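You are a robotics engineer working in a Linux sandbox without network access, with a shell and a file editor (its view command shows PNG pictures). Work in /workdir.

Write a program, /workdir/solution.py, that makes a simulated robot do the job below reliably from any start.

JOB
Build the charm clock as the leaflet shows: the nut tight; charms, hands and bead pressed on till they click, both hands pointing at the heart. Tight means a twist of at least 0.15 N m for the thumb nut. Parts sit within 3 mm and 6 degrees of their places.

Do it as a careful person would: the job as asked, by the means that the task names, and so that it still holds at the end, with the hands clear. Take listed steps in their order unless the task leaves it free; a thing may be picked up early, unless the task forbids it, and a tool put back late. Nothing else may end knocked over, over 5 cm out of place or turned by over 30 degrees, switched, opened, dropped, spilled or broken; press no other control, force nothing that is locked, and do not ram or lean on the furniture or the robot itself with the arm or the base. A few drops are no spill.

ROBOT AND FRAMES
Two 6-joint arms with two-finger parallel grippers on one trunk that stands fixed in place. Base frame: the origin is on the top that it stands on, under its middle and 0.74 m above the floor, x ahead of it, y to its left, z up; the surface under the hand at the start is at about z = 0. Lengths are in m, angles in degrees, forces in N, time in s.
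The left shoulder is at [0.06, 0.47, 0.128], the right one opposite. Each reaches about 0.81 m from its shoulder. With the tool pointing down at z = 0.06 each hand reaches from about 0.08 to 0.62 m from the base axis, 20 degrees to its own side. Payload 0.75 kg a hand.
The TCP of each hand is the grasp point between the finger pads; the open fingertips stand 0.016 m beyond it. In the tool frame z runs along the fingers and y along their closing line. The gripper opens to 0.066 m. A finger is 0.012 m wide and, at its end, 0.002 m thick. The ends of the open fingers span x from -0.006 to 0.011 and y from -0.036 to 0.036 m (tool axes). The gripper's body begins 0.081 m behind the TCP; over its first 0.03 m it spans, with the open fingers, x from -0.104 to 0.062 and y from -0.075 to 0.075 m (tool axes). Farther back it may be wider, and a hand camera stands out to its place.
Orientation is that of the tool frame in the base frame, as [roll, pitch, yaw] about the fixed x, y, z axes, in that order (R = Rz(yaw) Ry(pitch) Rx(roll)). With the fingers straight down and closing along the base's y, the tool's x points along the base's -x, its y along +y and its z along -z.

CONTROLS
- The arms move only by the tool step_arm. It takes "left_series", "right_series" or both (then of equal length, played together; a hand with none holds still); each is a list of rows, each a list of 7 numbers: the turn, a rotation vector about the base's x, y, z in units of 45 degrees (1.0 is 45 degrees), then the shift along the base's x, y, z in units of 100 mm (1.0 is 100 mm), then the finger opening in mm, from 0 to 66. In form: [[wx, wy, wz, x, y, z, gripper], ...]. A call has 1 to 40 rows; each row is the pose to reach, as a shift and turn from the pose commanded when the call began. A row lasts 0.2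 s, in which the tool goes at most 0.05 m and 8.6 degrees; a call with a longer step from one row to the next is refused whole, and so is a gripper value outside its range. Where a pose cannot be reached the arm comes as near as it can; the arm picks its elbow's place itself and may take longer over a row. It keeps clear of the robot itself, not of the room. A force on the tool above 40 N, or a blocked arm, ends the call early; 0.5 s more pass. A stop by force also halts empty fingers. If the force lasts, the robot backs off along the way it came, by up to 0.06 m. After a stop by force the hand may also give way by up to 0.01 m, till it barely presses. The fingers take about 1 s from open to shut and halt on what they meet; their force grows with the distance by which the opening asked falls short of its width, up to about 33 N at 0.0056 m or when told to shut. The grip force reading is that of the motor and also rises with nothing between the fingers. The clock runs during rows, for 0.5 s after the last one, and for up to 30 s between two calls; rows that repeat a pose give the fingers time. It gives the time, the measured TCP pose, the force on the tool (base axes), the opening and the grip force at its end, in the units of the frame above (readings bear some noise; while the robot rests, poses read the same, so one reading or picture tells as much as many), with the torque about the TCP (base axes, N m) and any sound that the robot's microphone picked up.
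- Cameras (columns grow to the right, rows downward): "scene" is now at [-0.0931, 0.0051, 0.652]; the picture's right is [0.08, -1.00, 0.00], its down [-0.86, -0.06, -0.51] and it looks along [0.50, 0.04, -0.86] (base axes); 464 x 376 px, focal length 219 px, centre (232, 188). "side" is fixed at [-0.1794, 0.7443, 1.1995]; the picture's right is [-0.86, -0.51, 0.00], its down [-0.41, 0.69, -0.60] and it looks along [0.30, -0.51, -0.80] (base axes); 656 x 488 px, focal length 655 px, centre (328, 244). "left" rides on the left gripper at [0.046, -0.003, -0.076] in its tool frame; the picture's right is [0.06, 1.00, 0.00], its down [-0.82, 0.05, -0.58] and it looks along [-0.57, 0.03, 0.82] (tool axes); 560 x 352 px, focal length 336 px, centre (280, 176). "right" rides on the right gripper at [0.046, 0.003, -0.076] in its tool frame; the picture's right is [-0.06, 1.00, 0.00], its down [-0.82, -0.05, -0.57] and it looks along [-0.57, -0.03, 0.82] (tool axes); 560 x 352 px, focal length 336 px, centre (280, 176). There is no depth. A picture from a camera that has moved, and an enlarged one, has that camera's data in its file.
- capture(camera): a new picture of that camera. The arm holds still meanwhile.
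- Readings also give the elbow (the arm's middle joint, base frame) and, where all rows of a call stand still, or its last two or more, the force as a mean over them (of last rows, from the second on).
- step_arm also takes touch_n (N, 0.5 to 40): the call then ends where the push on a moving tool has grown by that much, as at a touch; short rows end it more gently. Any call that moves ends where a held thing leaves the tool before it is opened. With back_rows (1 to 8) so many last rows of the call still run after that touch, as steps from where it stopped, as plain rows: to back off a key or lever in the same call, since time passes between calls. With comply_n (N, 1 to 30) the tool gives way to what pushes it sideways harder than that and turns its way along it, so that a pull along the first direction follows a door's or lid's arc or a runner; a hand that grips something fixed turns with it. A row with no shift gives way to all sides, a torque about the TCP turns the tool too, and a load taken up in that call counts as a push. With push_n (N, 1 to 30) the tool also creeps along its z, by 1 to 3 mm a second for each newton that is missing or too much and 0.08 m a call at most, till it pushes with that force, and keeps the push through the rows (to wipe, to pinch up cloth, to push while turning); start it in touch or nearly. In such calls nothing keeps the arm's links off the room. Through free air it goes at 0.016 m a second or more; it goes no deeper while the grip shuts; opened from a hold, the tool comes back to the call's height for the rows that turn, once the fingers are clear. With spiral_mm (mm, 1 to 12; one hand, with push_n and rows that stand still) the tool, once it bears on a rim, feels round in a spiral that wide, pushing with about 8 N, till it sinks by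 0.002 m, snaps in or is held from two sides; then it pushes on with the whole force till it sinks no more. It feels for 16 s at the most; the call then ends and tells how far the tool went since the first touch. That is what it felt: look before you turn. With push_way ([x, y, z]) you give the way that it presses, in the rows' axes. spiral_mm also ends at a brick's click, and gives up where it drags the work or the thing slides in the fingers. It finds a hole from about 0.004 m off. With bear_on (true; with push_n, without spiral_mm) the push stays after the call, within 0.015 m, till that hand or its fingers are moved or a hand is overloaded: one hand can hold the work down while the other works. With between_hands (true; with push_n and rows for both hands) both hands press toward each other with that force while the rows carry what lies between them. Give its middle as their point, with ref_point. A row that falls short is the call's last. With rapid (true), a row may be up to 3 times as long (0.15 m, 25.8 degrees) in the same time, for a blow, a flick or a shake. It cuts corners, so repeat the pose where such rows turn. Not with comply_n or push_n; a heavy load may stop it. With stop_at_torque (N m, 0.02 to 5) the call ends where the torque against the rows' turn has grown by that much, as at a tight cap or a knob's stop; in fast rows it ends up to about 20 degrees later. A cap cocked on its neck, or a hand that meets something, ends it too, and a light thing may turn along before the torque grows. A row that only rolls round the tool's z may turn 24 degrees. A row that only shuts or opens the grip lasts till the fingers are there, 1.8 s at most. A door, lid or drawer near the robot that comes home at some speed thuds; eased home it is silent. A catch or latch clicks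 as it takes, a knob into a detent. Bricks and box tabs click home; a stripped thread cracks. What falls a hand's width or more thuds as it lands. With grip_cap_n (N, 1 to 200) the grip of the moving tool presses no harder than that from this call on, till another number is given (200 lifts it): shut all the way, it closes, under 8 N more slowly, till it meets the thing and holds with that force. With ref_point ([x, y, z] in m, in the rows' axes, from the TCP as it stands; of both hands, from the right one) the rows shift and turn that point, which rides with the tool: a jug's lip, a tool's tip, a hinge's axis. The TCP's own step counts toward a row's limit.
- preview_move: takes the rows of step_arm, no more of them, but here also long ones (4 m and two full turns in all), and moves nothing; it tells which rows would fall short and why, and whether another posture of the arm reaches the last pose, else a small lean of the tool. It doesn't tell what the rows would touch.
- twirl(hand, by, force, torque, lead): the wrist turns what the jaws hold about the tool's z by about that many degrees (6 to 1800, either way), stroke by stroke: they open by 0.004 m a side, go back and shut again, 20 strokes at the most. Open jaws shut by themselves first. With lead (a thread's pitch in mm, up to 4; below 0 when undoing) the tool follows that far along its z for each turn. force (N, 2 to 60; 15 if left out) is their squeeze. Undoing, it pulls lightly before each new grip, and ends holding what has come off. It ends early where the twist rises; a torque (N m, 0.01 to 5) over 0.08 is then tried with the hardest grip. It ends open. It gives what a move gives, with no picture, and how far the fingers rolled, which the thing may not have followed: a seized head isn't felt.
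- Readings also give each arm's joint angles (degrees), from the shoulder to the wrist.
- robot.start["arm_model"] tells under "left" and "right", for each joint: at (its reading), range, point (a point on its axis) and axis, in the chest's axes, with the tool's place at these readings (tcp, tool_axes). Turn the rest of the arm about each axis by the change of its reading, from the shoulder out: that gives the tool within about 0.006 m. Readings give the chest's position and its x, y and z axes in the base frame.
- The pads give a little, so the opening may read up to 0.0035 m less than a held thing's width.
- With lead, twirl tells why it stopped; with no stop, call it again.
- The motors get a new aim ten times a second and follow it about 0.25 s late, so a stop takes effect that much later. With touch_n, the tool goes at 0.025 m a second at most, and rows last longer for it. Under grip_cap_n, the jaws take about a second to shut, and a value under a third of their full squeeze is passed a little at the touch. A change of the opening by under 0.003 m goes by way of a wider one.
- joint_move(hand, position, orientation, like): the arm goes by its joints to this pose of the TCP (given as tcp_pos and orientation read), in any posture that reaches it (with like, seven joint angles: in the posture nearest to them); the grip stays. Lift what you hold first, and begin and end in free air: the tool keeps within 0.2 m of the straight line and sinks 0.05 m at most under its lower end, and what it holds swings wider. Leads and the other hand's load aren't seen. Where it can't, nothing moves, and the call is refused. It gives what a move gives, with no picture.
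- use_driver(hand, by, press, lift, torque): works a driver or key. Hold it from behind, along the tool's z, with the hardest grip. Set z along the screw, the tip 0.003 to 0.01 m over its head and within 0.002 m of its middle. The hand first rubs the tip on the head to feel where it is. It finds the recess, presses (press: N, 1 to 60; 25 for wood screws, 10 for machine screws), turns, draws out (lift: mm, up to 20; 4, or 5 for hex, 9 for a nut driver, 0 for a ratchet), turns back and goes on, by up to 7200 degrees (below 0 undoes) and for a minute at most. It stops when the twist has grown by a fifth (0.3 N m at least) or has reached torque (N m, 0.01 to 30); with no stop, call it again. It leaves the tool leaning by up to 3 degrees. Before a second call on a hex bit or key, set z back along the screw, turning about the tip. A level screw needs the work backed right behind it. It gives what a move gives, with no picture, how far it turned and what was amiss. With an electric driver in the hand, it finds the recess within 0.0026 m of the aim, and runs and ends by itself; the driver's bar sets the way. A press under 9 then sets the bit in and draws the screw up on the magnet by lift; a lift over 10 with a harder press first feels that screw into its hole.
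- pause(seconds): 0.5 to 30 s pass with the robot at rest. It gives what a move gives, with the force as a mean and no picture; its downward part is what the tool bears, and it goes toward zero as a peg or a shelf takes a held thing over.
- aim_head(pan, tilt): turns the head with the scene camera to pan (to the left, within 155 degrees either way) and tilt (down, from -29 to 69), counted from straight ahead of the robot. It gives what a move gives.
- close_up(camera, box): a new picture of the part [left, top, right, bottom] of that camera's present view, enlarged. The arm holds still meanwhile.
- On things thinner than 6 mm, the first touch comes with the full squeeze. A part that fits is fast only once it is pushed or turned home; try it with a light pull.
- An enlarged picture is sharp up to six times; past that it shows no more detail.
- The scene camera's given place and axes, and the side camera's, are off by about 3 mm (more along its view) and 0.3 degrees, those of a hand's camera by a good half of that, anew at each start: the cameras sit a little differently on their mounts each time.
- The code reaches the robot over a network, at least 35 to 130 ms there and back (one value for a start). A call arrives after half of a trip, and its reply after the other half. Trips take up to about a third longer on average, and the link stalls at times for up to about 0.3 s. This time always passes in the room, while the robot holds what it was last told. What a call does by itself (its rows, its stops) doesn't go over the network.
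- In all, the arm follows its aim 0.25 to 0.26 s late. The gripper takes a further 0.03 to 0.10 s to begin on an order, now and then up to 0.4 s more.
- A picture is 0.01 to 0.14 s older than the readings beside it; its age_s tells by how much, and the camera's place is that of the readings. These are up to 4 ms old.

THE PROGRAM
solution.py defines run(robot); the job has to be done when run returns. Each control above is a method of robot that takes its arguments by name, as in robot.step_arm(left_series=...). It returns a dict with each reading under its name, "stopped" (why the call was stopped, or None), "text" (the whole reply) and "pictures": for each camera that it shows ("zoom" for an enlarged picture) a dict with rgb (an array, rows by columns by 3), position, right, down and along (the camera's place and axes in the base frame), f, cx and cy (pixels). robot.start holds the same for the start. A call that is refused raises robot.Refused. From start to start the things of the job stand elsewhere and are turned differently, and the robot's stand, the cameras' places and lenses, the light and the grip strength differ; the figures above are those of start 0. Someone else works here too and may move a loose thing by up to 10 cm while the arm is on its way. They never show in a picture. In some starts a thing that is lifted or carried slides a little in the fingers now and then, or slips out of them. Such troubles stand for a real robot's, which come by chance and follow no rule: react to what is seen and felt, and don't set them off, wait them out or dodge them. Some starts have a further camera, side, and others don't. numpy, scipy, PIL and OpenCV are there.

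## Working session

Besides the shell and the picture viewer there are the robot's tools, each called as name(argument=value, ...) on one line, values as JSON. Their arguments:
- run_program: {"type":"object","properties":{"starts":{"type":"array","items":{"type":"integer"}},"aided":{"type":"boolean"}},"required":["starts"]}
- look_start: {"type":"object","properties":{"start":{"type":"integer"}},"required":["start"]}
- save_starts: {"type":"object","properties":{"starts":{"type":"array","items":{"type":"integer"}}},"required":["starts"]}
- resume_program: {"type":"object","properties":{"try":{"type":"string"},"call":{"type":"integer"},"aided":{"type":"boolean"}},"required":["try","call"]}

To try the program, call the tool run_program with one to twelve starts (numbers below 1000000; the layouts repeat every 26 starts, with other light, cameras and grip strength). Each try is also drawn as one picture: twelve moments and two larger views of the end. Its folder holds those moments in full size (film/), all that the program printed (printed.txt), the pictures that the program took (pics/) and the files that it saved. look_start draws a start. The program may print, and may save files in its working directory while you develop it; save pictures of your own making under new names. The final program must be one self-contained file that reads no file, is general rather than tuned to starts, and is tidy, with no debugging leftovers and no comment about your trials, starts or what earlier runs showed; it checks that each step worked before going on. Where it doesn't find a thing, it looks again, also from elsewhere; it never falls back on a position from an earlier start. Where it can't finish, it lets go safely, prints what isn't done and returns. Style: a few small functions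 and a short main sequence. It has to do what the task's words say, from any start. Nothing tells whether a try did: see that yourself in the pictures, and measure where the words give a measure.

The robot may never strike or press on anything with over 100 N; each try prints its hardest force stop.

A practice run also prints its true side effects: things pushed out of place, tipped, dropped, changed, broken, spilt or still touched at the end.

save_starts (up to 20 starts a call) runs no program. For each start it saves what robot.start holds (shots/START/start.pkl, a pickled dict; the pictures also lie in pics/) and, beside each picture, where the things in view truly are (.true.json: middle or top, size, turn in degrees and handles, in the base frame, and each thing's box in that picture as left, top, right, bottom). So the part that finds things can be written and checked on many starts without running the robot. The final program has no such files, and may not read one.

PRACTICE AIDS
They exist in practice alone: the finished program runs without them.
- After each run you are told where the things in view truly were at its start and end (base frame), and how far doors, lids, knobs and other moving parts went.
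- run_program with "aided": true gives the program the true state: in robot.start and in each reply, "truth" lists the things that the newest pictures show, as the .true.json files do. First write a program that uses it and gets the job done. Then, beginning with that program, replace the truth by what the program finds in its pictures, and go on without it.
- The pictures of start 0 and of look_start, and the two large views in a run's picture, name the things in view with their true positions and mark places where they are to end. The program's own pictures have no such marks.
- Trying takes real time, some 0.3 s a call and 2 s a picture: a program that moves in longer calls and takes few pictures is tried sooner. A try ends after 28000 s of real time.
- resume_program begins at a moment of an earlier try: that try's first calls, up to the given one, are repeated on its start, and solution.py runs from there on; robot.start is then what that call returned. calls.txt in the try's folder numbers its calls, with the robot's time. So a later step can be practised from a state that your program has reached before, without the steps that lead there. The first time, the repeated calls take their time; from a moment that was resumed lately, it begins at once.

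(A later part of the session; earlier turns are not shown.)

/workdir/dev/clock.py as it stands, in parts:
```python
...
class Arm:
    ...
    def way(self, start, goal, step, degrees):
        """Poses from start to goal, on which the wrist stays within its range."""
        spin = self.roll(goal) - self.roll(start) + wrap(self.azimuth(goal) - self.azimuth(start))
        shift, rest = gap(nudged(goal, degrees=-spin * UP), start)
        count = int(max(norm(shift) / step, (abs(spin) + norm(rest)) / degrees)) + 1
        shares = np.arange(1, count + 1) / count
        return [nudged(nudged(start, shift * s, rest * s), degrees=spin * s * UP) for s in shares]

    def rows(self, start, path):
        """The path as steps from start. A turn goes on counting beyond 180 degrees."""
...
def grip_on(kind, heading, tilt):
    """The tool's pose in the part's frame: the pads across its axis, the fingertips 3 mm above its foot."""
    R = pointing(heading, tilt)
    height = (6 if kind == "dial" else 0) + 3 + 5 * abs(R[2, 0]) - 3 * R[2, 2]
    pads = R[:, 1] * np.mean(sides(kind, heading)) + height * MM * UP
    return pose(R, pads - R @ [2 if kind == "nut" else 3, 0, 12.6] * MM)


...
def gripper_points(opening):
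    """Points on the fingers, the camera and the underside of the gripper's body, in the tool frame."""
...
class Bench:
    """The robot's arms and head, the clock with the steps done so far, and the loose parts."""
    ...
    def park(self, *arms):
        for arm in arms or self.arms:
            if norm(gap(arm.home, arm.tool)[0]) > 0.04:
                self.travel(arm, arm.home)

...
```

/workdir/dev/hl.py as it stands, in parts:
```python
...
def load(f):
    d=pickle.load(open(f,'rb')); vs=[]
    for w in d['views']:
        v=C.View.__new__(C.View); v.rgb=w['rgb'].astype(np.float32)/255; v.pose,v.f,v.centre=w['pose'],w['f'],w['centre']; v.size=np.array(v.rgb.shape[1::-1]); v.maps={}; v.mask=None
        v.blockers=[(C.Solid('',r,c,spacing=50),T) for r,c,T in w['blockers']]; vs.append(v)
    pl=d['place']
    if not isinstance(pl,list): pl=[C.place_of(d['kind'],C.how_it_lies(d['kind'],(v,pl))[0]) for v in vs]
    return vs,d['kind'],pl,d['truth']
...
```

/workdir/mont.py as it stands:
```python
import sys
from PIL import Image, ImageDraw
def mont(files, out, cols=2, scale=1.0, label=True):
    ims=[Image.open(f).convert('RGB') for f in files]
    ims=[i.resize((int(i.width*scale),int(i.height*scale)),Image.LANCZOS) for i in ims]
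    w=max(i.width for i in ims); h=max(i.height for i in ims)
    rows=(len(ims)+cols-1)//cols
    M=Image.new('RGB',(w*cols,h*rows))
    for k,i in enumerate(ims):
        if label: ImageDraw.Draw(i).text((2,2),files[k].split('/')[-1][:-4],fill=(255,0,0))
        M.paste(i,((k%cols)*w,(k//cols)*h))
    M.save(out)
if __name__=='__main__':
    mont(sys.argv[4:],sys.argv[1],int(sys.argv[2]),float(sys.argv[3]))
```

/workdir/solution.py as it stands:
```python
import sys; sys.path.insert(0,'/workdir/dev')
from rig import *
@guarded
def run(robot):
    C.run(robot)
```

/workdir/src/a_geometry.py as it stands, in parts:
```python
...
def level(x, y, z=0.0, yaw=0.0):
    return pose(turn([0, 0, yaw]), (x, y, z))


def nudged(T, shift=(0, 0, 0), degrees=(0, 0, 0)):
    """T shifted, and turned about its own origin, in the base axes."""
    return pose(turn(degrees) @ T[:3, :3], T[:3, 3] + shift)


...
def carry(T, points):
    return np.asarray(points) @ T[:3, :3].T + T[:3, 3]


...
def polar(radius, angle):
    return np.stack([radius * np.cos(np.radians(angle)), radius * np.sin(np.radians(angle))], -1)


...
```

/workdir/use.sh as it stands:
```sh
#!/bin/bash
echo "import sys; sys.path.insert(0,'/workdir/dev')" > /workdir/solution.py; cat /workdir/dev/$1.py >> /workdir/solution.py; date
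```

```bash
cd /workdir && awk '/\[327\|/,/\[535\|/' runs/048_start320/out.txt | grep -v "preview\|sight\|follow\| held\|   [lr] cmd" | cut -c1-170 | head -90; echo; awk '/\[519\|/,/\[535\|/' runs/048_start320/out.txt | cut -c1-150
```

```text
[327|342s] DONE heart at 12
[327|342s] STEP star at 3 real 505s
[332|346s] PICK star right cost 7.2 at [ 511.0 -173.6    0.0] y24.2 t0.0 heading -264 tilt 0 spin 72
[340|356s] SET_DOWN star [175.0 -25.0   0.0] y72.0 t0.0
[341|360s]  lower from [ -2.2   0.8 -23.1] [-0.1 -0.1  0.2]
[347|365s]  lowered to [ 0.2 -0.2 -2.6] [-0.2  0.0  0.3] F11
[349|367s]  release roll 68.0
[353|373s] PICK star left cost 2.2 at [174.8 -24.8   0.0] y71.7 t0.0 heading -72 tilt -20 spin 0
[365|388s]  clock [411.9  30.1   0.9] y104.2 t0.0 d [-4.4 -7.1 -0.1] lean [2.0 0.1 0.0] share 0.98
[368|391s]  lower from [ -0.8   0.4 -11.3] [0.0 0.3 0.0]
[372|394s]  lowered to [-0.5 -0.0  0.4] [0.4 0.5 0.1] F2
[375|396s]  release roll 7.6
[376|398s] DONE star at 3
[376|398s] STEP star at 6 real 565s
[379|402s] PICK star right cost 0.8 at [ 207.9 -201.7    0.0] y35.1 t0.0 heading 71 tilt -10 spin 288
[390|414s]  clock [397.7  34.3   3.3] y106.0 t0.0 d [-13.5   4.0   2.8] lean [-0.4  1.9  0.0] share 1.00
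[399|421s]  lower from [  0.6   0.9 -11.3] [ 0.0 -0.1  0.3]
[405|426s]  lowered to [-0.4 -1.4  1.2] [-1.1  0.9  0.2] F4
[408|429s]  release roll 20.4
[409|430s] DONE star at 6
[409|430s] STEP star at 9 real 601s
[411|430s] PICK star right cost 0.6 at [ 295.8 -274.7    0.0] y41.8 t0.0 heading 42 tilt -10 spin 288
[423|443s]  clock [401.1  46.3   3.4] y105.9 t0.0 d [ 2.6 10.6  0.2] lean [-0.3  0.8  0.0] share 0.98
[430|448s]  lower from [ 0.5 -0.6 -8.6] [0.3 0.3 0.1]
[434|452s]  lowered to [-0.9 -0.6  0.9] [-0.2  0.5  0.1] F9
[436|454s]  release roll -31.6
[437|455s] DONE star at 9
[437|455s] STEP blue flower at 1 real 631s
[440|459s] PICK blue flower left cost 0.0 at [251.1 -26.0   0.0] y10.0 t0.0 heading -26 tilt 0 spin 288
[451|472s]  match 0.83
[451|472s]  clock [417.1  33.2   2.5] y114.3 t0.0 d [ 14.6 -12.9  -0.7] lean [ 0.7 -1.2  0.0] share 0.81
[454|476s]  lower from [ -0.9  -0.3 -13.4] [-0.2  0.5 -0.0]
[458|480s]  lowered to [-1.1  0.8 -3.8] [0.4 1.1 0.1] F10
[459|487s]  lower from [ 4.6 -4.2  1.9] [ 0.9  1.8 -0.0]
[463|490s]  lowered to [ 1.4 -1.8  2.1] [ 1.2  2.0 -0.1] F15
[466|492s]  match 0.83
[466|492s]  clock [416.0  32.6   2.4] y104.9 t0.0 d [-0.3 -0.1  0.5] lean [ 0.4 -1.1  0.0] share 0.68
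[470|497s]  lower from [-0.6 -0.6 -9.5] [ 0.3 -0.2  0.1]
[474|501s]  lowered to [-0.4 -0.3  1.2] [0.6 0.0 0.2] F2
[475|518s] SPIRAL None 
[475|518s]  lower from [ 3.0 -4.9  2.7] [0.8 1.1 0.4]
[477|520s]  lowered to [ 3.2 -5.2  2.8] [1.1 1.4 0.4] F14
[478|520s] EVENT pop None
[480|522s]  clock [405.0  37.0   2.1] y109.8 t0.0 d [-10.6   4.9   0.0] lean [ 0.7 -0.7  0.0] share 0.98
[483|525s]  lower from [ 0.0  0.7 -5.7] [-1.5 -1.2 -1.1]
[489|530s]  lowered to [-1.2 -0.6  2.0] [-0.3  0.0 -1.2] F8
[490|542s]  lower from [ 2.7 -7.6  1.5] [ 0.8  1.3 -2.7]
[491|543s]  lowered to [ 1.8 -6.7  1.4] [ 0.9  1.3 -2.7] F5
[491|543s] !! press_fit the blue flower at 1 did not click
[491|543s] TAKE_STOCK clicks 4 done 6
[492|544s] EVENT pop None
[495|548s] find_clock [402.0  43.4   0.0] y106.5 t0.0 leaflet [ 585.0 -100.0    0.0] y0.0 t0.0
[505|548s] survey {'heart': [], 'blue flower': [[317, -208], [426, -285], [375, -150]], 'pink flower': [[294, -371], [287, -159], [357, -268], [395, -391]], 'hour hand': 
[505|548s] SET_DOWN blue flower [225.0   0.0   0.0] y-30.0 t0.0
[506|562s]  lower from [  1.6  -2.7 -26.6] [ 0.9  0.3 -0.1]
[514|569s]  lowered to [-0.5  2.6 -0.2] [0.9 0.3 0.1] F13
[516|571s]  release roll 2.4
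[519|576s] INPLACE? heart at 12
[519|576s] STEP heart at 12 real 814s
[521|576s] PICK heart left cost 1.0 at [381.0 114.3  30.0] y148.4 t0.0 heading -32 tilt 0 spin 0
[533|587s]  release roll 22.4
[534|588s] DONE heart at 12
[534|588s] STEP blue flower at 1 real 831s

[519|576s] INPLACE? heart at 12
[519|576s] STEP heart at 12 real 814s
[521|576s] PICK heart left cost 1.0 at [381.0 114.3  30.0] y148.4 t0.0 heading -32 tilt 0 spin 0
[522|579s]    l cmd[  48.2 -348.4 -212.8]32° got[  47.9 -343.5 -214.4] z83.0 F[-2.3  2.7 -0.2] Tz-0.03 w40.5 
[523|579s]  sight heart [378.4 116.3  31.4] y154.5 t0.4 d [-2.6  2.0  1.4] share 0.53
[524|580s]    l cmd[  2.3  -5.6 -13.5]6° got[ 5.1 -7.6 -8.6] z74.2 F[0.5 0.6 0.9] Tz-0.02 w40.5 
[525|581s]    l cmd[-2.8  2.0 -5.8]0° got[-3.1  0.9 -7.3] z66.9 F[ 0.5 -0.9  1.7] Tz-0.03 w40.5 
[526|581s]  sight heart [377.4 116.2  31.2] y154.2 t0.9 d [-1.0 -0.1 -0.2] share 0.99
[527|582s]    l cmd[ -0.8   1.0 -14.4]0° got[ -1.1   0.9 -12.9] z53.8 F[0.3 0.9 1.2] Tz0.01 w40.5 
[528|582s]    l cmd[ 0.3  0.1 -3.9]0° got[ 0.1  0.3 -4.2] z49.6 F[ 0.7 -1.1  2.4] Tz-0.01 w40.5 
[529|582s]  sight heart [377.3 116.6  31.0] y154.2 t1.0 d [-0.1  0.4 -0.2] share 1.00
[530|584s]    l cmd[0.0 0.0 0.0]0° got[ 0.3 -0.1 -0.1] z49.3 F[-0.9  1.9  6.9] Tz0.03 w24.7 snap
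[531|585s]    l cmd[ 0.0  0.0 30.0]0° got[-4.1  3.8  7.6] z56.9 F[ 0.7 -1.6 -6.1] Tz0.03 w24.7 
[532|586s]    l cmd[ 0.0  0.0 -3.5]0° got[0.1 0.0 0.4] z57.3 F[ 1.7  0.2 -3.5] Tz0.02 w24.7 
[533|587s]    l cmd[0.0 0.0 0.0]0° got[ 0.9 -0.7  1.2] z58.5 F[ 0.7  0.0 -1.5] Tz0.04 w35.7 
[533|587s]  release roll 22.4
[534|588s]    l cmd[ 0.0  0.0 40.0]0° got[ 1.3 -1.6 39.1] z97.6 F[ 0.5  0.3 -2.2] Tz0.05 w35.7 
[534|588s] DONE heart at 12
[534|588s] STEP blue flower at 1 real 831s
[535|591s]    l cmd[-47.9 353.2 182.4]26° got[-43.9 348.4 193.9] z291.5 F[ 1.0 -0.2 -1.6] Tz0.05 w35.7 
```

```bash
cd /workdir && awk '/STEP heart/,0' runs/048_start318/out.txt | grep -v "preview" | cut -c1-200 | sed -n 2,30p; awk '/STEP heart/,0' runs/048_start318/out.txt | grep -c preview
```

```text
[230|239s] survey {'heart': [[188, -483]], 'star': [[121, -173], [286, -283], [350, -303]], 'blue flower': [[361, -219], [341, -390], [213, -274], [458, -230]], 'pink flower': [[267, -217], [153, -279
[299|239s] PICK heart right cost 16.9 at [ 187.9 -482.7    0.0] y26.1 t0.0 heading -17 tilt 32 spin 0
[300|253s]    r cmd[-109.0  -19.9 -243.5]35° got[-108.9  -20.3 -237.2] z59.6 F[-0.2  0.9  1.1] Tz0.01 w37.0 
[301|253s] !! sight the heart is not where it was
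[301|253s] !! pick_up the heart is not where it was
[301|253s] !! press_fit the heart is not where it was
[301|253s] TAKE_STOCK clicks 0 done 2
[302|256s]    r cmd[107.1  15.3 221.1]35° got[105.7  14.2 210.4] z269.3 F[-0.6 -0.5 -1.6] Tz0.00 w37.0 
[305|258s] find_clock [341.1 -17.6   0.0] y2.5 t0.0 leaflet [ 535.0 -160.0    0.0] y4.0 t0.0
[306|258s] STEP heart at 12 real 418s
[338|282s]    r cmd[-116.3  137.3  -73.6]43° got[-115.0  137.9  -68.8] z204.8 F[2.0 1.3 0.8] Tz0.01 w66.1 
[340|285s]    r cmd[190.8  12.9  -4.7]18° got[186.6  11.8  -9.8] z194.9 F[-2.8 -1.1 -1.1] Tz0.01 w66.1 
[342|287s]    r cmd[ 15.7 233.9   5.1]23° got[ 16.6 233.7   1.8] z196.7 F[-2.8 -3.6 -2.5] Tz0.02 w66.1 
[344|290s]    r cmd[-214.2  -10.0    2.6]22° got[-210.4   -8.7    1.6] z199.0 F[2.3 3.8 1.3] Tz0.00 w66.1 
[346|292s]    r cmd[ 124.9 -374.1   81.3]70° got[ 122.9 -375.3   86.7] z285.4 F[-2.0  0.2 -1.9] Tz-0.02 w66.1 
[347|295s]    l cmd[-119.8 -132.4 -101.9]43° got[-118.4 -133.4 -100.2] z201.7 F[ 1.8 -1.5  1.0] Tz0.03 w65.6 
[349|297s]    l cmd[190.0 -12.5  -1.6]18° got[185.7 -10.3  -6.4] z195.2 F[-2.3  1.3 -2.9] Tz-0.02 w65.6 
[351|299s]    l cmd[  15.4 -236.1    4.7]23° got[  16.5 -235.6    3.1] z198.4 F[-3.6  3.2 -2.6] Tz-0.01 w65.6 
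[353|301s]    l cmd[-216.0   10.2    1.5]22° got[-215.7    7.8   -0.3] z198.2 F[ 1.9 -4.1  1.4] Tz-0.05 w65.6 
[355|305s]    l cmd[127.1 375.3  82.2]70° got[123.6 375.9  87.3] z285.1 F[-1.1  0.2 -1.4] Tz0.02 w65.6 
[355|305s] !! survey no loose heart was found
[355|305s] !! press_fit no loose heart was found
[355|305s] TAKE_STOCK clicks 0 done 2
[358|307s] find_clock [341.2 -17.6   0.0] y2.5 t0.0 leaflet [ 535.0 -160.0    0.0] y4.0 t0.0
[359|307s] STEP heart at 12 real 498s
[391|327s]    r cmd[-116.6  137.7  -87.1]43° got[-115.0  138.4  -85.4] z201.7 F[1.2 1.6 0.6] Tz-0.02 w66.1 
[393|329s]    r cmd[190.6  12.6  -1.7]18° got[186.3  11.0  -6.2] z195.5 F[-2.6 -1.2 -1.1] Tz0.01 w66.1 
[395|331s]    r cmd[ 15.8 234.3   4.3]23° got[ 17.7 232.5   2.0] z197.7 F[-3.7 -3.8 -2.2] Tz0.02 w66.1 
[397|334s]    r cmd[-215.6   -8.7    2.3]23° got[-213.0   -5.6    0.3] z198.0 F[1.3 2.9 0.5] Tz-0.01 w66.1 
67
```

```bash
cd /workdir/runs/048_start320 && ls ov | sed -n 1,200p | tr '\n' ' ' | cut -c1-1200; echo; python3 ../../mont.py /workdir/m.png 3 0.62 ov/0451.jpg ov/0453.jpg ov/0466.jpg ov/0469.jpg ov/0480.jpg ov/0482.jpg 2>&1 | tail -1; awk '/\[449\|/,/\[495\|/' out.txt | cut -c1-150
```

```text
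0003.jpg 0004.jpg 0008.jpg 0011.jpg 0015.jpg 0018.jpg 0021.jpg 0028.jpg 0030.jpg 0033.jpg 0037.jpg 0040.jpg 0043.jpg 0046.jpg 0048.jpg 0052.jpg 0053.jpg 0054.jpg 0058.jpg 0072.jpg 0080.jpg 0081.jpg 0082.jpg 0086.jpg 0088.jpg 0091.jpg 0094.jpg 0097.jpg 0100.jpg 0117.jpg 0120.jpg 0124.jpg 0134.jpg 0137.jpg 0147.jpg 0149.jpg 0159.jpg 0161.jpg 0171.jpg 0173.jpg 0183.jpg 0185.jpg 0195.jpg 0197.jpg 0214.jpg 0215.jpg 0222.jpg 0223.jpg 0224.jpg 0249.jpg 0251.jpg 0254.jpg 0257.jpg 0272.jpg 0275.jpg 0279.jpg 0286.jpg 0287.jpg 0294.jpg 0295.jpg 0296.jpg 0298.jpg 0301.jpg 0302.jpg 0306.jpg 0308.jpg 0312.jpg 0316.jpg 0319.jpg 0334.jpg 0336.jpg 0339.jpg 0355.jpg 0358.jpg 0361.jpg 0365.jpg 0368.jpg 0381.jpg 0383.jpg 0386.jpg 0390.jpg 0394.jpg 0399.jpg 0413.jpg 0416.jpg 0420.jpg 0423.jpg 0427.jpg 0430.jpg 0442.jpg 0444.jpg 0447.jpg 0451.jpg 0454.jpg 0466.jpg 0470.jpg 0480.jpg 0483.jpg 0495.jpg 0503.jpg 0504.jpg 0505.jpg 0519.jpg 0523.jpg 0526.jpg 0529.jpg 0537.jpg 0540.jpg 0541.jpg 0543.jpg 0546.jpg 0547.jpg 0549.jpg 0552.jpg 0553.jpg 0555.jpg 0558.jpg 0559.jpg 0564.jpg 0567.jpg 0571.jpg 0575.jpg 0577.jpg 0591.jpg 0594.jpg 0597.jpg 0600.jpg 0603.jpg 0607.jpg 0620.jpg 0623.jpg 0627.jpg 0630.jpg 063

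FileNotFoundError: [Errno 2] No such file or directory: 'ov/0453.jpg'
[449|469s]    l cmd[0.0 0.0 5.1]0° got[-0.4  1.3  0.2] z18.3 F[-1.2  3.7  0.2] Tz-0.03 w26.5 
[450|472s]    l cmd[175.0 140.9  82.5]19° got[175.5 140.1  80.0] z98.3 F[ 2.8 -2.2 -0.5] Tz-0.02 w26.5 
[451|472s]  held blue flower [ 3.4 -0.7 17.3] d [-0.4  0.2 -0.3] [-0.0 -0.0  0.0] share 1.00 
[451|472s]  match 0.83
[451|472s]  clock [417.1  33.2   2.5] y114.3 t0.0 d [ 14.6 -12.9  -0.7] lean [ 0.7 -1.2  0.0] share 0.81
[452|476s]    l cmd[  2.8 -10.1 -31.9]8° got[  0.2  -8.1 -28.0] z69.9 F[-3.5  3.3 -0.8] Tz-0.03 w26.5 
[453|476s]    l cmd[ 2.6 -2.0 -6.7]0° got[ 2.4 -1.8 -6.8] z63.1 F[-2.9  3.0  0.0] Tz0.04 w26.5 
[454|476s]  held blue flower [ 3.3 -0.7 17.5] d [-0.1 -0.0  0.2] [-0.1 -0.2 -0.1] share 0.89 
[454|476s]  follow [416.3  32.7   1.9] y114.3 t0.0 d [-0.8 -0.4 -0.6] share 0.80
[454|476s]  lower from [ -0.9  -0.3 -13.4] [-0.2  0.5 -0.0]
[455|478s]    l cmd[-0.5 -0.2 -3.5]0° got[ 1.6 -1.6 -0.5] z62.3 F[-1.1  1.5  1.1] Tz0.00 w26.5 
[456|478s]    l cmd[-1.5  0.7 -3.5]0° got[-1.0 -0.1 -3.8] z58.5 F[ 1.2 -1.0  1.3] Tz-0.03 w26.5 
[457|479s]    l cmd[-0.9  0.8 -3.5]0° got[-0.8  0.7 -3.9] z54.6 F[ 1.4 -1.6  1.2] Tz0.00 w26.5 
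[458|480s]    l cmd[-0.4  0.4 -3.5]0° got[ 0.4 -0.2 -1.4] z53.2 F[ 1.5 -0.1  9.9] Tz0.02 w26.5 
[458|480s]  lowered to [-1.1  0.8 -3.8] [0.4 1.1 0.1] F10
[459|487s] SPIRAL pop it sank and bears again, or is held from two sides; the comm
[459|487s]  lower from [ 4.6 -4.2  1.9] [ 0.9  1.8 -0.0]
[460|488s]    l cmd[ 2.7 -2.5 -3.5]0° got[ 1.1 -1.6  0.2] z47.7 F[-3.3  3.5 -0.4] Tz-0.03 w26.5 
[461|489s]    l cmd[ 2.1 -1.6 -3.5]0° got[ 1.3 -0.9 -0.2] z47.5 F[-7.4  7.4  6.9] Tz0.01 w26.5 
[462|489s]    l cmd[ 0.0  0.0 -3.5]0° got[ 0.3  0.0 -0.1] z47.4 F[-6.7  7.0  9.4] Tz0.06 w26.5 
[463|490s]    l cmd[ 0.0  0.0 -3.5]0° got[ 0.5  0.1 -0.1] z47.3 F[-7.8  8.7 14.8] Tz0.04 w26.5 
[463|490s]  lowered to [ 1.4 -1.8  2.1] [ 1.2  2.0 -0.1] F15
[464|491s]    l cmd[ 0.0  0.0 11.4]0° got[-0.2  0.2  0.3] z47.6 F[-4.6  4.2  0.2] Tz-0.01 w26.5 
[465|492s]    l cmd[ 1.6 -2.0 51.8]2° got[ 2.5 -3.8 50.6] z98.2 F[-4.1  3.2 -0.8] Tz0.02 w26.5 
[466|492s]  held blue flower [ 3.5 -0.8 17.0] d [ 0.3 -0.0 -0.4] [0.4 0.3 0.2] share 0.98 
[466|492s]  match 0.83
[466|492s]  clock [416.0  32.6   2.4] y104.9 t0.0 d [-0.3 -0.1  0.5] lean [ 0.4 -1.1  0.0] share 0.68
[467|496s]    l cmd[ 11.0  -1.0 -32.9]9° got[ 12.2  -1.4 -30.1] z68.6 F[-1.0  1.2  0.6] Tz-0.01 w26.5 
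[468|497s]    l cmd[-1.2  0.3 -5.8]0° got[ 0.1 -0.2 -4.3] z64.3 F[ 0.4 -0.4  1.2] Tz0.01 w26.5 
[469|497s]    l cmd[-1.3  0.5 -3.8]0° got[-1.5  0.6 -5.5] z58.8 F[ 0.7 -1.0  1.9] Tz0.01 w26.5 
[470|497s]  held blue flower [ 3.5 -0.8 17.1] d [-0.0 -0.0  0.1] [-0.2 -0.0 -0.4] share 0.91 
[470|497s]  follow [415.6  32.1   2.1] y105.2 t0.0 d [-0.4 -0.5 -0.3] share 0.88
[470|497s]  lower from [-0.6 -0.6 -9.5] [ 0.3 -0.2  0.1]
[471|498s]    l cmd[-0.3 -0.3 -3.5]0° got[-0.7 -0.3 -2.6] z56.1 F[ 0.1 -0.2  0.8] Tz0.03 w26.5 
[472|499s]    l cmd[ 0.1 -0.2 -3.5]0° got[ 0.4 -0.3 -2.5] z53.6 F[ 0.4 -0.5  1.7] Tz-0.01 w26.5 
[473|500s]    l cmd[-0.2  0.0 -3.5]0° got[ 0.1  0.0 -2.8] z50.8 F[-0.3  0.1  0.9] Tz0.01 w26.5 
[474|501s]    l cmd[-0.2  0.0 -3.5]0° got[ 0.0  0.3 -2.7] z48.1 F[1.3 0.4 2.1] Tz0.03 w26.5 snap
[474|501s]  lowered to [-0.4 -0.3  1.2] [0.6 0.0 0.2] F2
[475|518s] SPIRAL None 
[475|518s]  lower from [ 3.0 -4.9  2.7] [0.8 1.1 0.4]
[476|519s]    l cmd[ 0.0  0.0 -3.5]0° got[-0.1  0.2  0.0] z46.6 F[10.5 -4.6 10.8] Tz0.19 w26.2 
[477|520s]    l cmd[ 0.0  0.0 -3.5]0° got[-0.1  0.1 -0.1] z46.5 F[ 8.3 -3.3 14.1] Tz0.21 w26.2 
[477|520s]  lowered to [ 3.2 -5.2  2.8] [1.1 1.4 0.4] F14
[478|520s] EVENT pop None
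[478|520s]    l cmd[ 0.0  0.0 10.9]0° got[-7.0 -0.1  0.0] z46.5 F[2.5 1.2 2.3] Tz-0.07 w26.2 pop
[479|522s]    l cmd[10.2 -5.1 52.8]2° got[  0.4 -10.3  49.9] z96.4 F[-4.0  4.0  0.4] Tz-0.02 w26.2 
[480|522s]  held blue flower [ 4.1 -0.8 16.2] d [ 0.6 -0.0 -0.9] [ 0.5 -0.0 -0.9] share 1.00 
[480|522s]  clock [405.0  37.0   2.1] y109.8 t0.0 d [-10.6   4.9   0.0] lean [ 0.7 -0.7  0.0] share 0.98
[481|524s]    l cmd[ -6.2  11.5 -32.3]5° got[ -7.2  10.1 -42.5] z54.5 F[ 4.2 -4.3 -0.1] Tz0.01 w26.2 
[482|525s]    l cmd[1.0 1.4 0.0]0° got[ 0.9  1.2 -0.1] z54.4 F[ 4.4 -3.7 -0.6] Tz0.04 w26.2 
[483|525s]  held blue flower [ 4.0 -0.9 16.5] d [-0.1 -0.1  0.3] [-0.5 -0.1 -1.0] share 0.96 
[483|525s]  follow [405.1  37.6   1.9] y110.1 t0.0 d [ 0.1  0.6 -0.2] share 0.90
[483|525s]  lower from [ 0.0  0.7 -5.7] [-1.5 -1.2 -1.1]
[484|526s]    l cmd[ 0.0  0.4 -3.5]0° got[ 0.5  0.4 -1.9] z52.2 F[ 4.4 -4.3  0.3] Tz0.01 w26.2 
[485|527s]    l cmd[-0.3  0.2 -3.5]0° got[ 0.7  0.5 -1.8] z50.4 F[ 4.0 -3.7 -0.6] Tz0.02 w26.2 
[486|528s]    l cmd[-0.7 -0.1 -3.5]0° got[ 0.0  0.0 -2.8] z47.6 F[ 5.1 -4.3  1.4] Tz0.00 w26.2 
[487|529s]    l cmd[-0.7 -0.1 -3.5]0° got[ 0.1  0.3 -1.1] z46.5 F[ 5.5 -4.4  3.4] Tz0.02 w26.2 
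[488|530s]    l cmd[-0.8 -0.3 -3.5]0° got[0.0 0.0 0.0] z46.5 F[ 3.0 -1.7  5.5] Tz-0.01 w26.2 
[489|530s]    l cmd[-0.8 -0.3 -3.5]0° got[-0.1  0.1 -0.1] z46.4 F[ 2.6 -3.0  8.3] Tz0.02 w26.2 snap
[489|530s]  lowered to [-1.2 -0.6  2.0] [-0.3  0.0 -1.2] F8
[490|542s] SPIRAL pop it sank and bears again, or is held from two sides; the comm
[490|542s]  lower from [ 2.7 -7.6  1.5] [ 0.8  1.3 -2.7]
[491|543s]    l cmd[ 1.6 -4.6 -3.5]0° got[ 0.9 -0.9  0.1] z47.0 F[-6.8  8.7  5.0] Tz-0.03 w26.2 snap
[491|543s]  lowered to [ 1.8 -6.7  1.4] [ 0.9  1.3 -2.7] F5
[491|543s] !! press_fit the blue flower at 1 did not click
[491|543s] TAKE_STOCK clicks 4 done 6
[492|544s] EVENT pop None
[492|544s]    l cmd[0.0 0.0 4.5]0° got[ 0.1 -0.2  1.0] z48.0 F[-3.9  4.5 -2.1] Tz0.02 w26.2 pop
[493|548s]    l cmd[-90.0 352.0 232.0]3° got[-86.1 345.5 232.5] z280.5 F[-0.2 -0.4 -0.9] Tz-0.02 w26.2 
[495|548s] find_clock [402.0  43.4   0.0] y106.5 t0.0 leaflet [ 585.0 -100.0    0.0] y0.0 t0.0
```

```bash
cd /workdir/runs/048_start320 && python3 ../../mont.py /workdir/m.png 2 0.85 ov/0451.jpg ov/0454.jpg ov/0466.jpg ov/0480.jpg 2>&1 | tail -1; ls mc
```

```text
0451.pkl
0466.pkl
0600.pkl
0771.pkl
```

View /workdir/m.png

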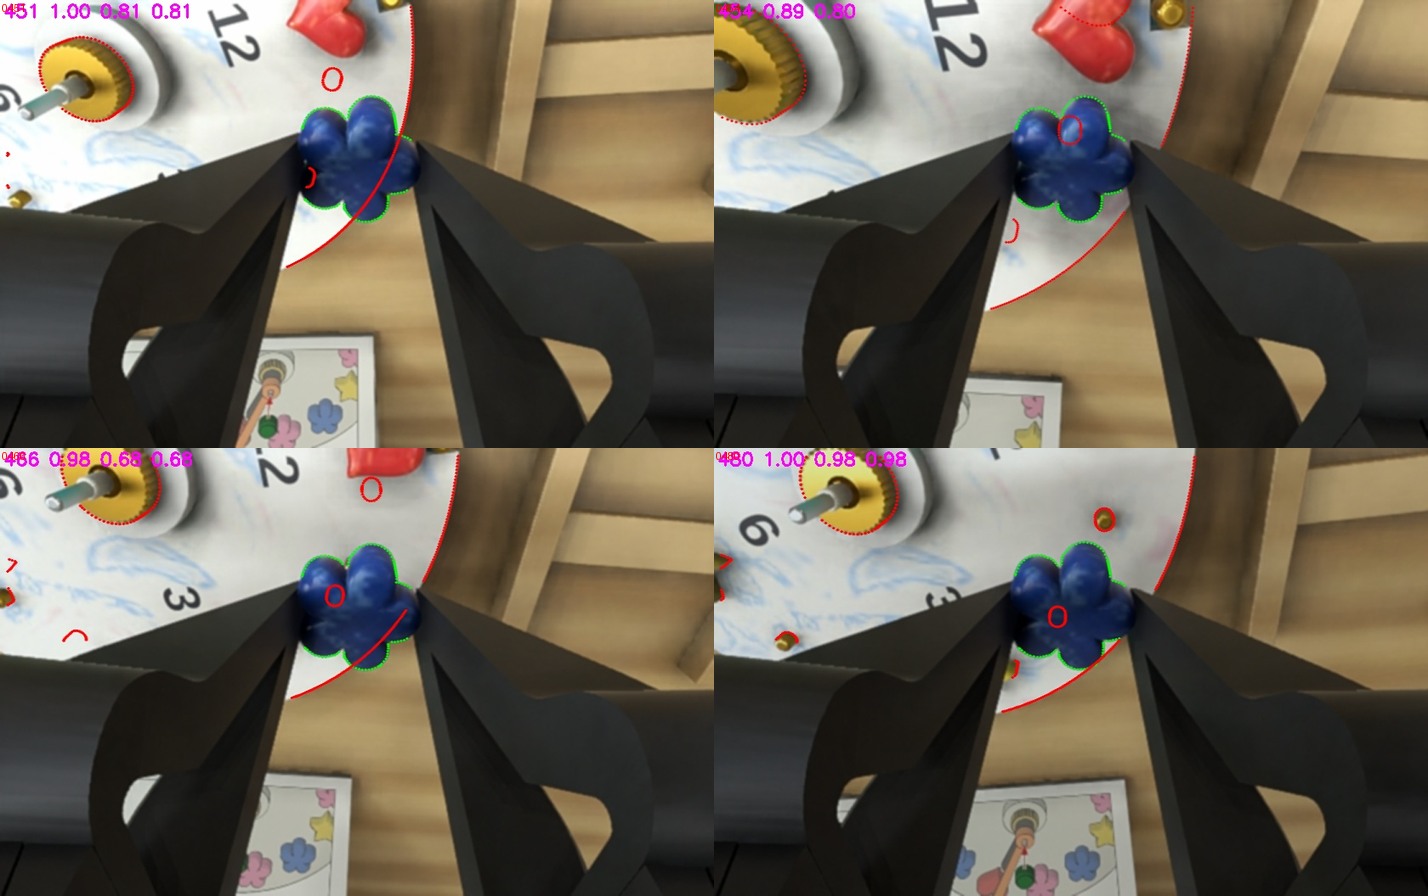

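```bash
cd /workdir/runs/048_start318 && ls film | head -20; ls pics | grep png | awk -F_ '$1>=295 && $1<=400' | tr '\n' ' '
```

```text
00_0s.png
01_54s.png
02_135s.png
03_236s.png
04_341s.png
05_396s.png
06_444s.png
07_501s.png
08_552s.png
09_593s.png
10_627s.png
11_672s.png
330_right.png 333_scene.png 334_zoom.png 335_zoom.png 336_scene.png 337_zoom.png 338_zoom.png 339_zoom.png 340_zoom.png 341_zoom.png 342_zoom.png 343_zoom.png 344_zoom.png 345_zoom.png 346_zoom.png 347_zoom.png 348_zoom.png 350_scene.png 351_zoom.png 352_zoom.png 353_zoom.png 354_zoom.png 355_zoom.png 356_zoom.png 357_zoom.png 359_scene.png 360_zoom.png 361_zoom.png 362_zoom.png 363_zoom.png 364_zoom.png 365_zoom.png 366_zoom.png 368_right.png 370_right.png 372_right.png 374_right.png 378_left.png 380_left.png 382_left.png 384_left.png 387_scene.png 388_zoom.png 389_zoom.png 390_scene.png 391_zoom.png 392_zoom.png 393_zoom.png 394_zoom.png 395_zoom.png 396_zoom.png 397_zoom.png 398_zoom.png 399_zoom.png 400_zoom.png 
```

View /workdir/runs/048_start318/film.png

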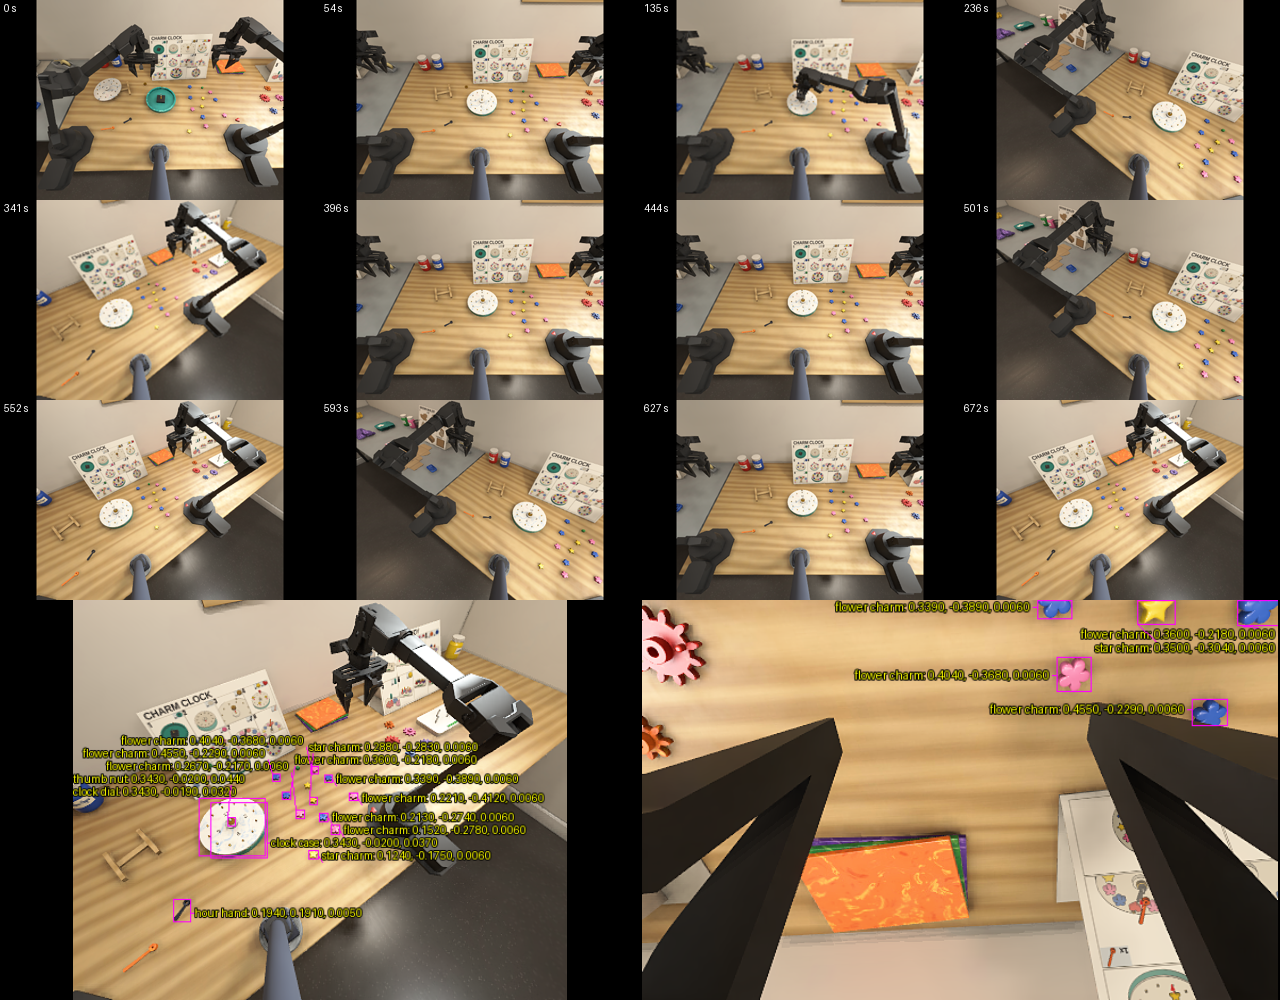

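```bash
cd /workdir && python3 - <<'E'
import cv2,json,numpy as np
d='runs/048_start318/pics/'
out=[]
for n in ['342_zoom','359_scene','366_zoom','365_zoom','330_right','368_right']:
    im=cv2.imread(d+n+'.png'); j=json.load(open(d+n+'.json'))
    p=np.array([0.133,-0.427,0.006])-j['position']
    R=np.array([j['right'],j['down'],j['along']]); q=R@p
    f=j.get('f') or j.get('focal'); u=int(j['cx']+f*q[0]/q[2]); v=int(j['cy']+f*q[1]/q[2])
    print(n,u,v,im.shape)
    cv2.circle(im,(u,v),18,(0,255,0),1)
    out.append(cv2.resize(im,(640,480)))
cv2.imwrite('m.png',np.vstack([np.hstack(out[:3]),np.hstack(out[3:])]))
E
```

```text
342_zoom 336 193 (376, 464, 3)
359_scene 282 197 (376, 464, 3)
366_zoom 237 190 (376, 464, 3)
365_zoom 128 -10 (376, 464, 3)
330_right 355 -121 (352, 560, 3)
368_right 233 -404 (352, 560, 3)
```

View /workdir/m.png

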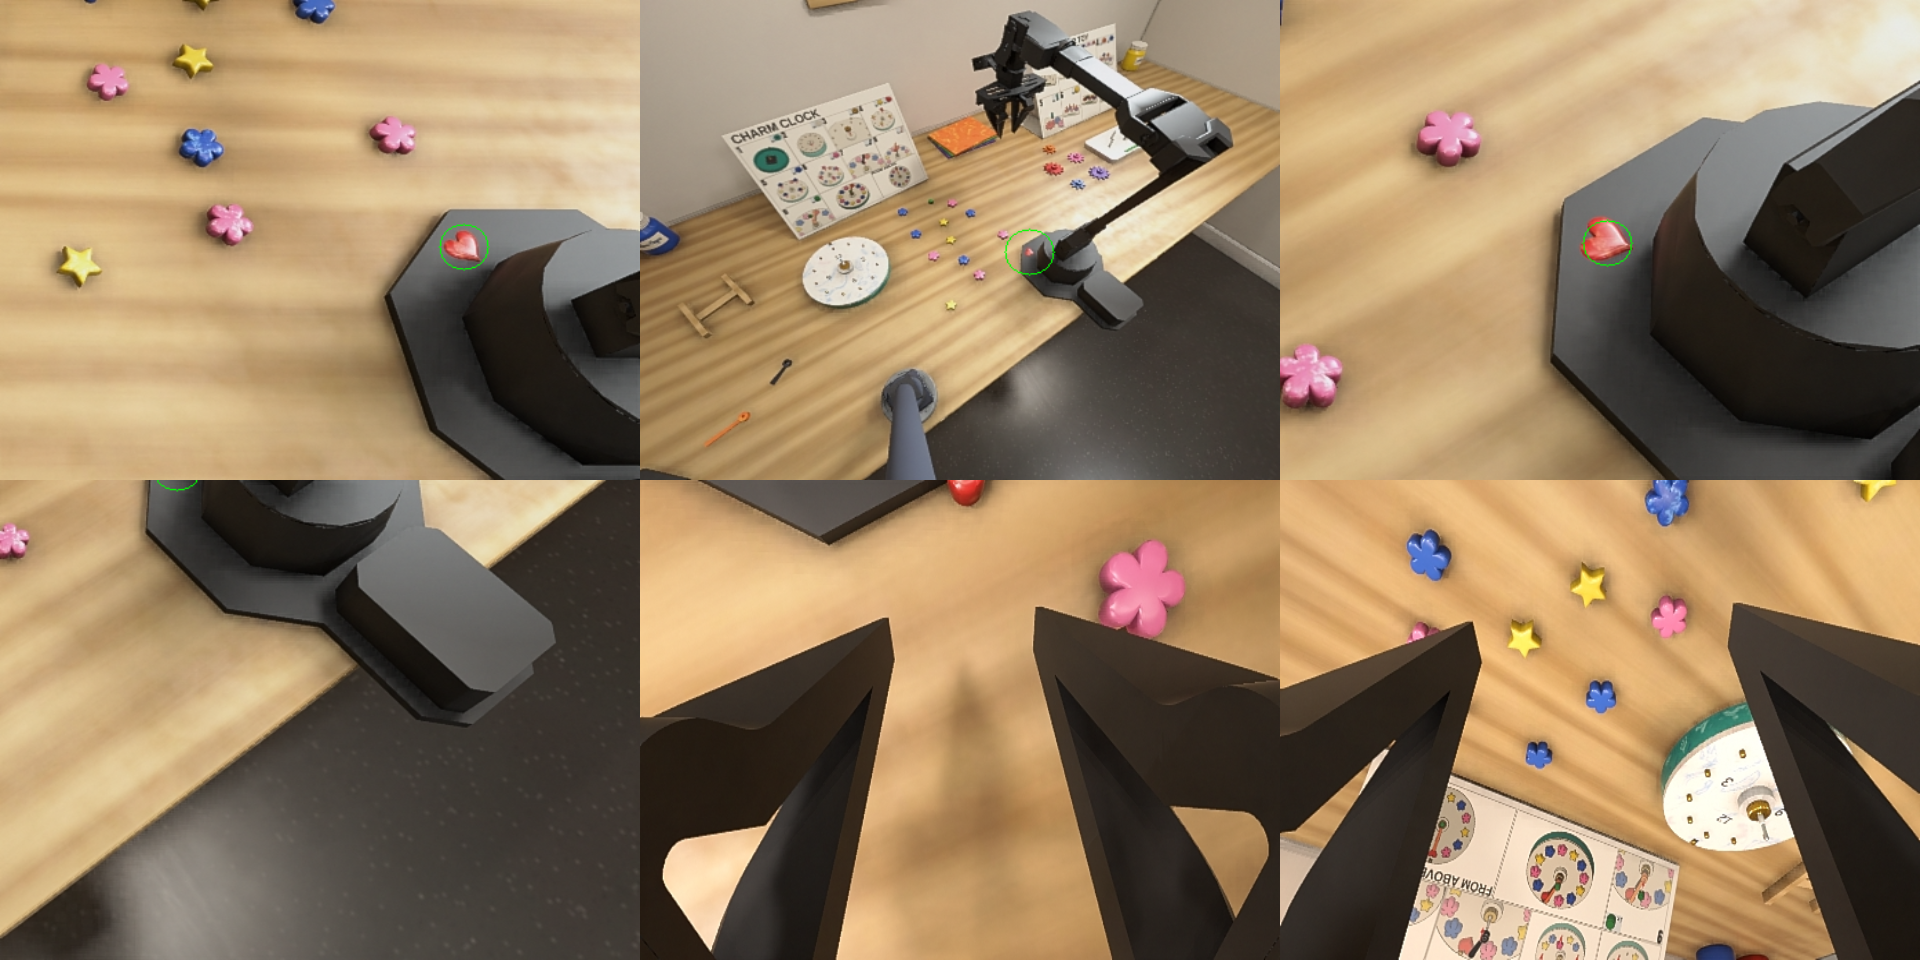

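```bash
cd /workdir && cat > dev/t11.py <<'E'
from rig import *
@guarded
def run(robot):
    b=C.Bench(robot); b.park(); arm=b.arms[0]
    import re
    for az in (30,):
      for dist in (0.085,0.10,0.115):
        for rel in (0,180,150,120,90):
            out=[]
            for tilt in (20,30,38,45,55,65):
                t=tilt if rel>=90 else -tilt
                P=C.level(*(arm.shoulder[:2]+C.polar(dist,az)),0,0)
                T=P@C.grip_on('bead',az+(min(rel,164) if rel else 0),t)
                out0=C.nudged(T,np.r_[C.polar(0.15,az),0.1])
                path=[S for here,goal in zip((arm.tool,out0),(out0,T)) for S in arm.way(here,goal,0.3,80)]
                txt=robot.preview_move(**arm.rows(arm.tool,path))['text']
                m=re.findall(r'short by ([0-9.]+) m and ([0-9.]+)',txt)
                low=C.carry(T,C.gripper_points(0.04)); low=low[C.gripper_points(0.04)[:,2]<-0.04][:,2].min()
                out.append(f'{t}:'+('ok' if not m else m[-1][0]+('B' if 'body' in txt else ''))+f'/{low*1000:.0f}')
            print(dist,rel,*out)
E
./use.sh t11
```

```text
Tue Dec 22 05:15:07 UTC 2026
```

run_program(starts=[318], aided=true)

```text
start 318: the program ran to its end; ended at 14 s after 92 calls; force stops 0; side effects: none; picture: runs/049_start318/film.png
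truly, at the start (base frame, m): clock case middle [0.343, -0.015, 0.037], turned -95.0 degrees; clock dial middle [0.435, 0.365, 0.02], turned 63.0 degrees; thumb nut middle [0.489, 0.101, 0.005], turned 152.0 degrees; flower charm middle [0.213, -0.274, 0.006], turned -39.0 degrees; star charm middle [0.124, -0.175, 0.006], turned -39.0 degrees; flower charm middle [0.152, -0.278, 0.006], turned 111.0 degrees; heart charm middle [0.188, -0.484, 0.006], turned -64.0 degrees; flower charm middle [0.267, -0.217, 0.006], turned 168.0 degrees; flower charm middle [0.36, -0.218, 0.006], turned 36.0 degrees; star charm middle [0.288, -0.283, 0.006], turned 23.0 degrees; flower charm middle [0.221, -0.412, 0.006], turned -148.0 degrees; flower charm middle [0.455, -0.229, 0.006], turned 112.0 degrees; star charm middle [0.35, -0.304, 0.006], turned -180.0 degrees; flower charm middle [0.339, -0.389, 0.006], turned -95.0 degrees; flower charm middle [0.404, -0.368, 0.006], turned -61.0 degrees; hour hand middle [0.194, 0.191, 0.005], turned 31.0 degrees
truly, at the end (base frame, m): clock case middle [0.343, -0.015, 0.037], turned -95.0 degrees; clock dial middle [0.435, 0.365, 0.02], turned 63.0 degrees; thumb nut middle [0.489, 0.101, 0.005], turned 152.0 degrees; flower charm middle [0.213, -0.274, 0.006], turned -39.0 degrees; star charm middle [0.124, -0.175, 0.006], turned -39.0 degrees; flower charm middle [0.152, -0.278, 0.006], turned 111.0 degrees; heart charm middle [0.188, -0.484, 0.006], turned -64.0 degrees; flower charm middle [0.267, -0.217, 0.006], turned 168.0 degrees; flower charm middle [0.36, -0.218, 0.006], turned 36.0 degrees; star charm middle [0.288, -0.283, 0.006], turned 23.0 degrees; flower charm middle [0.221, -0.412, 0.006], turned -148.0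 degrees; flower charm middle [0.455, -0.229, 0.006], turned 112.0 degrees; star charm middle [0.35, -0.304, 0.006], turned -180.0 degrees; flower charm middle [0.339, -0.389, 0.006], turned -95.0 degrees; flower charm middle [0.404, -0.368, 0.006], turned -61.0 degrees; hour hand middle [0.194, 0.191, 0.005], turned 31.0 degrees
0.085 0 -20:0.044B/52 -30:0.045B/36 -38:0.044B/16 -45:0.044B/-1 -55:0.045B/-25 -65:0.043B/-49
0.085 180 20:0.054B/55 30:0.055B/44 38:0.055B/31 45:0.054B/20 55:0.054B/3 65:0.057/-14
0.085 150 20:0.065B/55 30:0.065B/44 38:0.065B/31 45:0.065B/20 55:0.065B/3 65:0.063B/-14
0.085 120 20:0.088B/55 30:0.085B/44 38:0.084B/31 45:0.085B/20 55:0.083B/3 65:0.083B/-14
0.085 90 20:0.097B/55 30:0.097B/44 38:0.097B/31 45:0.096B/20 55:0.096B/3 65:0.096B/-14
0.1 0 -20:0.023B/52 -30:0.02B/36 -38:0.017B/16 -45:0.016B/-1 -55:0.007B/-25 -65:ok/-49
0.1 180 20:0.035B/55 30:0.035B/44 38:0.037B/31 45:0.035B/20 55:0.04B/3 65:0.045/-14
0.1 150 20:0.048B/55 30:0.048B/44 38:0.048B/31 45:0.048B/20 55:0.047B/3 65:0.045B/-14
0.1 120 20:0.074B/55 30:0.069B/44 38:0.065B/31 45:0.066B/20 55:0.066B/3 65:0.065B/-14
0.1 90 20:0.083B/55 30:0.082B/44 38:0.082B/31 45:0.082B/20 55:0.08B/3 65:0.08B/-14
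0.115 0 -20:ok/52 -30:ok/36 -38:ok/16 -45:ok/-1 -55:ok/-25 -65:ok/-49
0.115 180 20:0.016B/55 30:0.011B/44 38:0.007B/31 45:0.005B/20 55:0.012/3 65:0.034/-14
0.115 150 20:0.03B/55 30:0.027B/44 38:0.025B/31 45:0.023B/20 55:0.02B/3 65:0.006B/-14
0.115 120 20:0.059B/55 30:0.052B/44 38:0.047B/31 45:0.047B/20 55:0.047B/3 65:0.047B/-14
0.115 90 20:0.069B/55 30:0.068B/44 38:0.068B/31 45:0.068B/20 55:0.065B/3 65:0.063B/-14
```

```bash
cd /workdir && ls runs/*/mc/*.pkl | wc -l; ls runs/*/mc/*.pkl | cut -d/ -f2 | cut -c1-3 | uniq -c | tr '\n' ' '; grep -l "mc/" dev/*.py; df -h /workdir | tail -1; nproc; grep -h "^\[.*\]  clock" runs/04[678]*/out.txt | python3 -c "
import sys,re,numpy as np
d=[];s=[]
for l in sys.stdin:
    m=re.search(r' d \[(.*?)\].*share ([0-9.]+)',l); d.append(np.hypot(*list(map(float,m.group(1).split()))[:2])); s.append(float(m.group(2)))
print(len(d),np.percentile(d,[50,75,90,97,99,100]),np.percentile(s,[0,1,3,10,25,50]))"; cat dev/mc*.py 2>/dev/null | head -60
```

```text
38
      1 031       1 032      17 033       1 034       8 036       1 040       3 046       6 048 dev/rig.py
/dev/vda        252G  9.9G   72G  13% /
2
1095 [ 1.47648231  4.24264069  8.10736795 12.18354327 14.72647807 20.92390977] [0.29   0.4794 0.9    0.95   0.97   0.99  ]
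```

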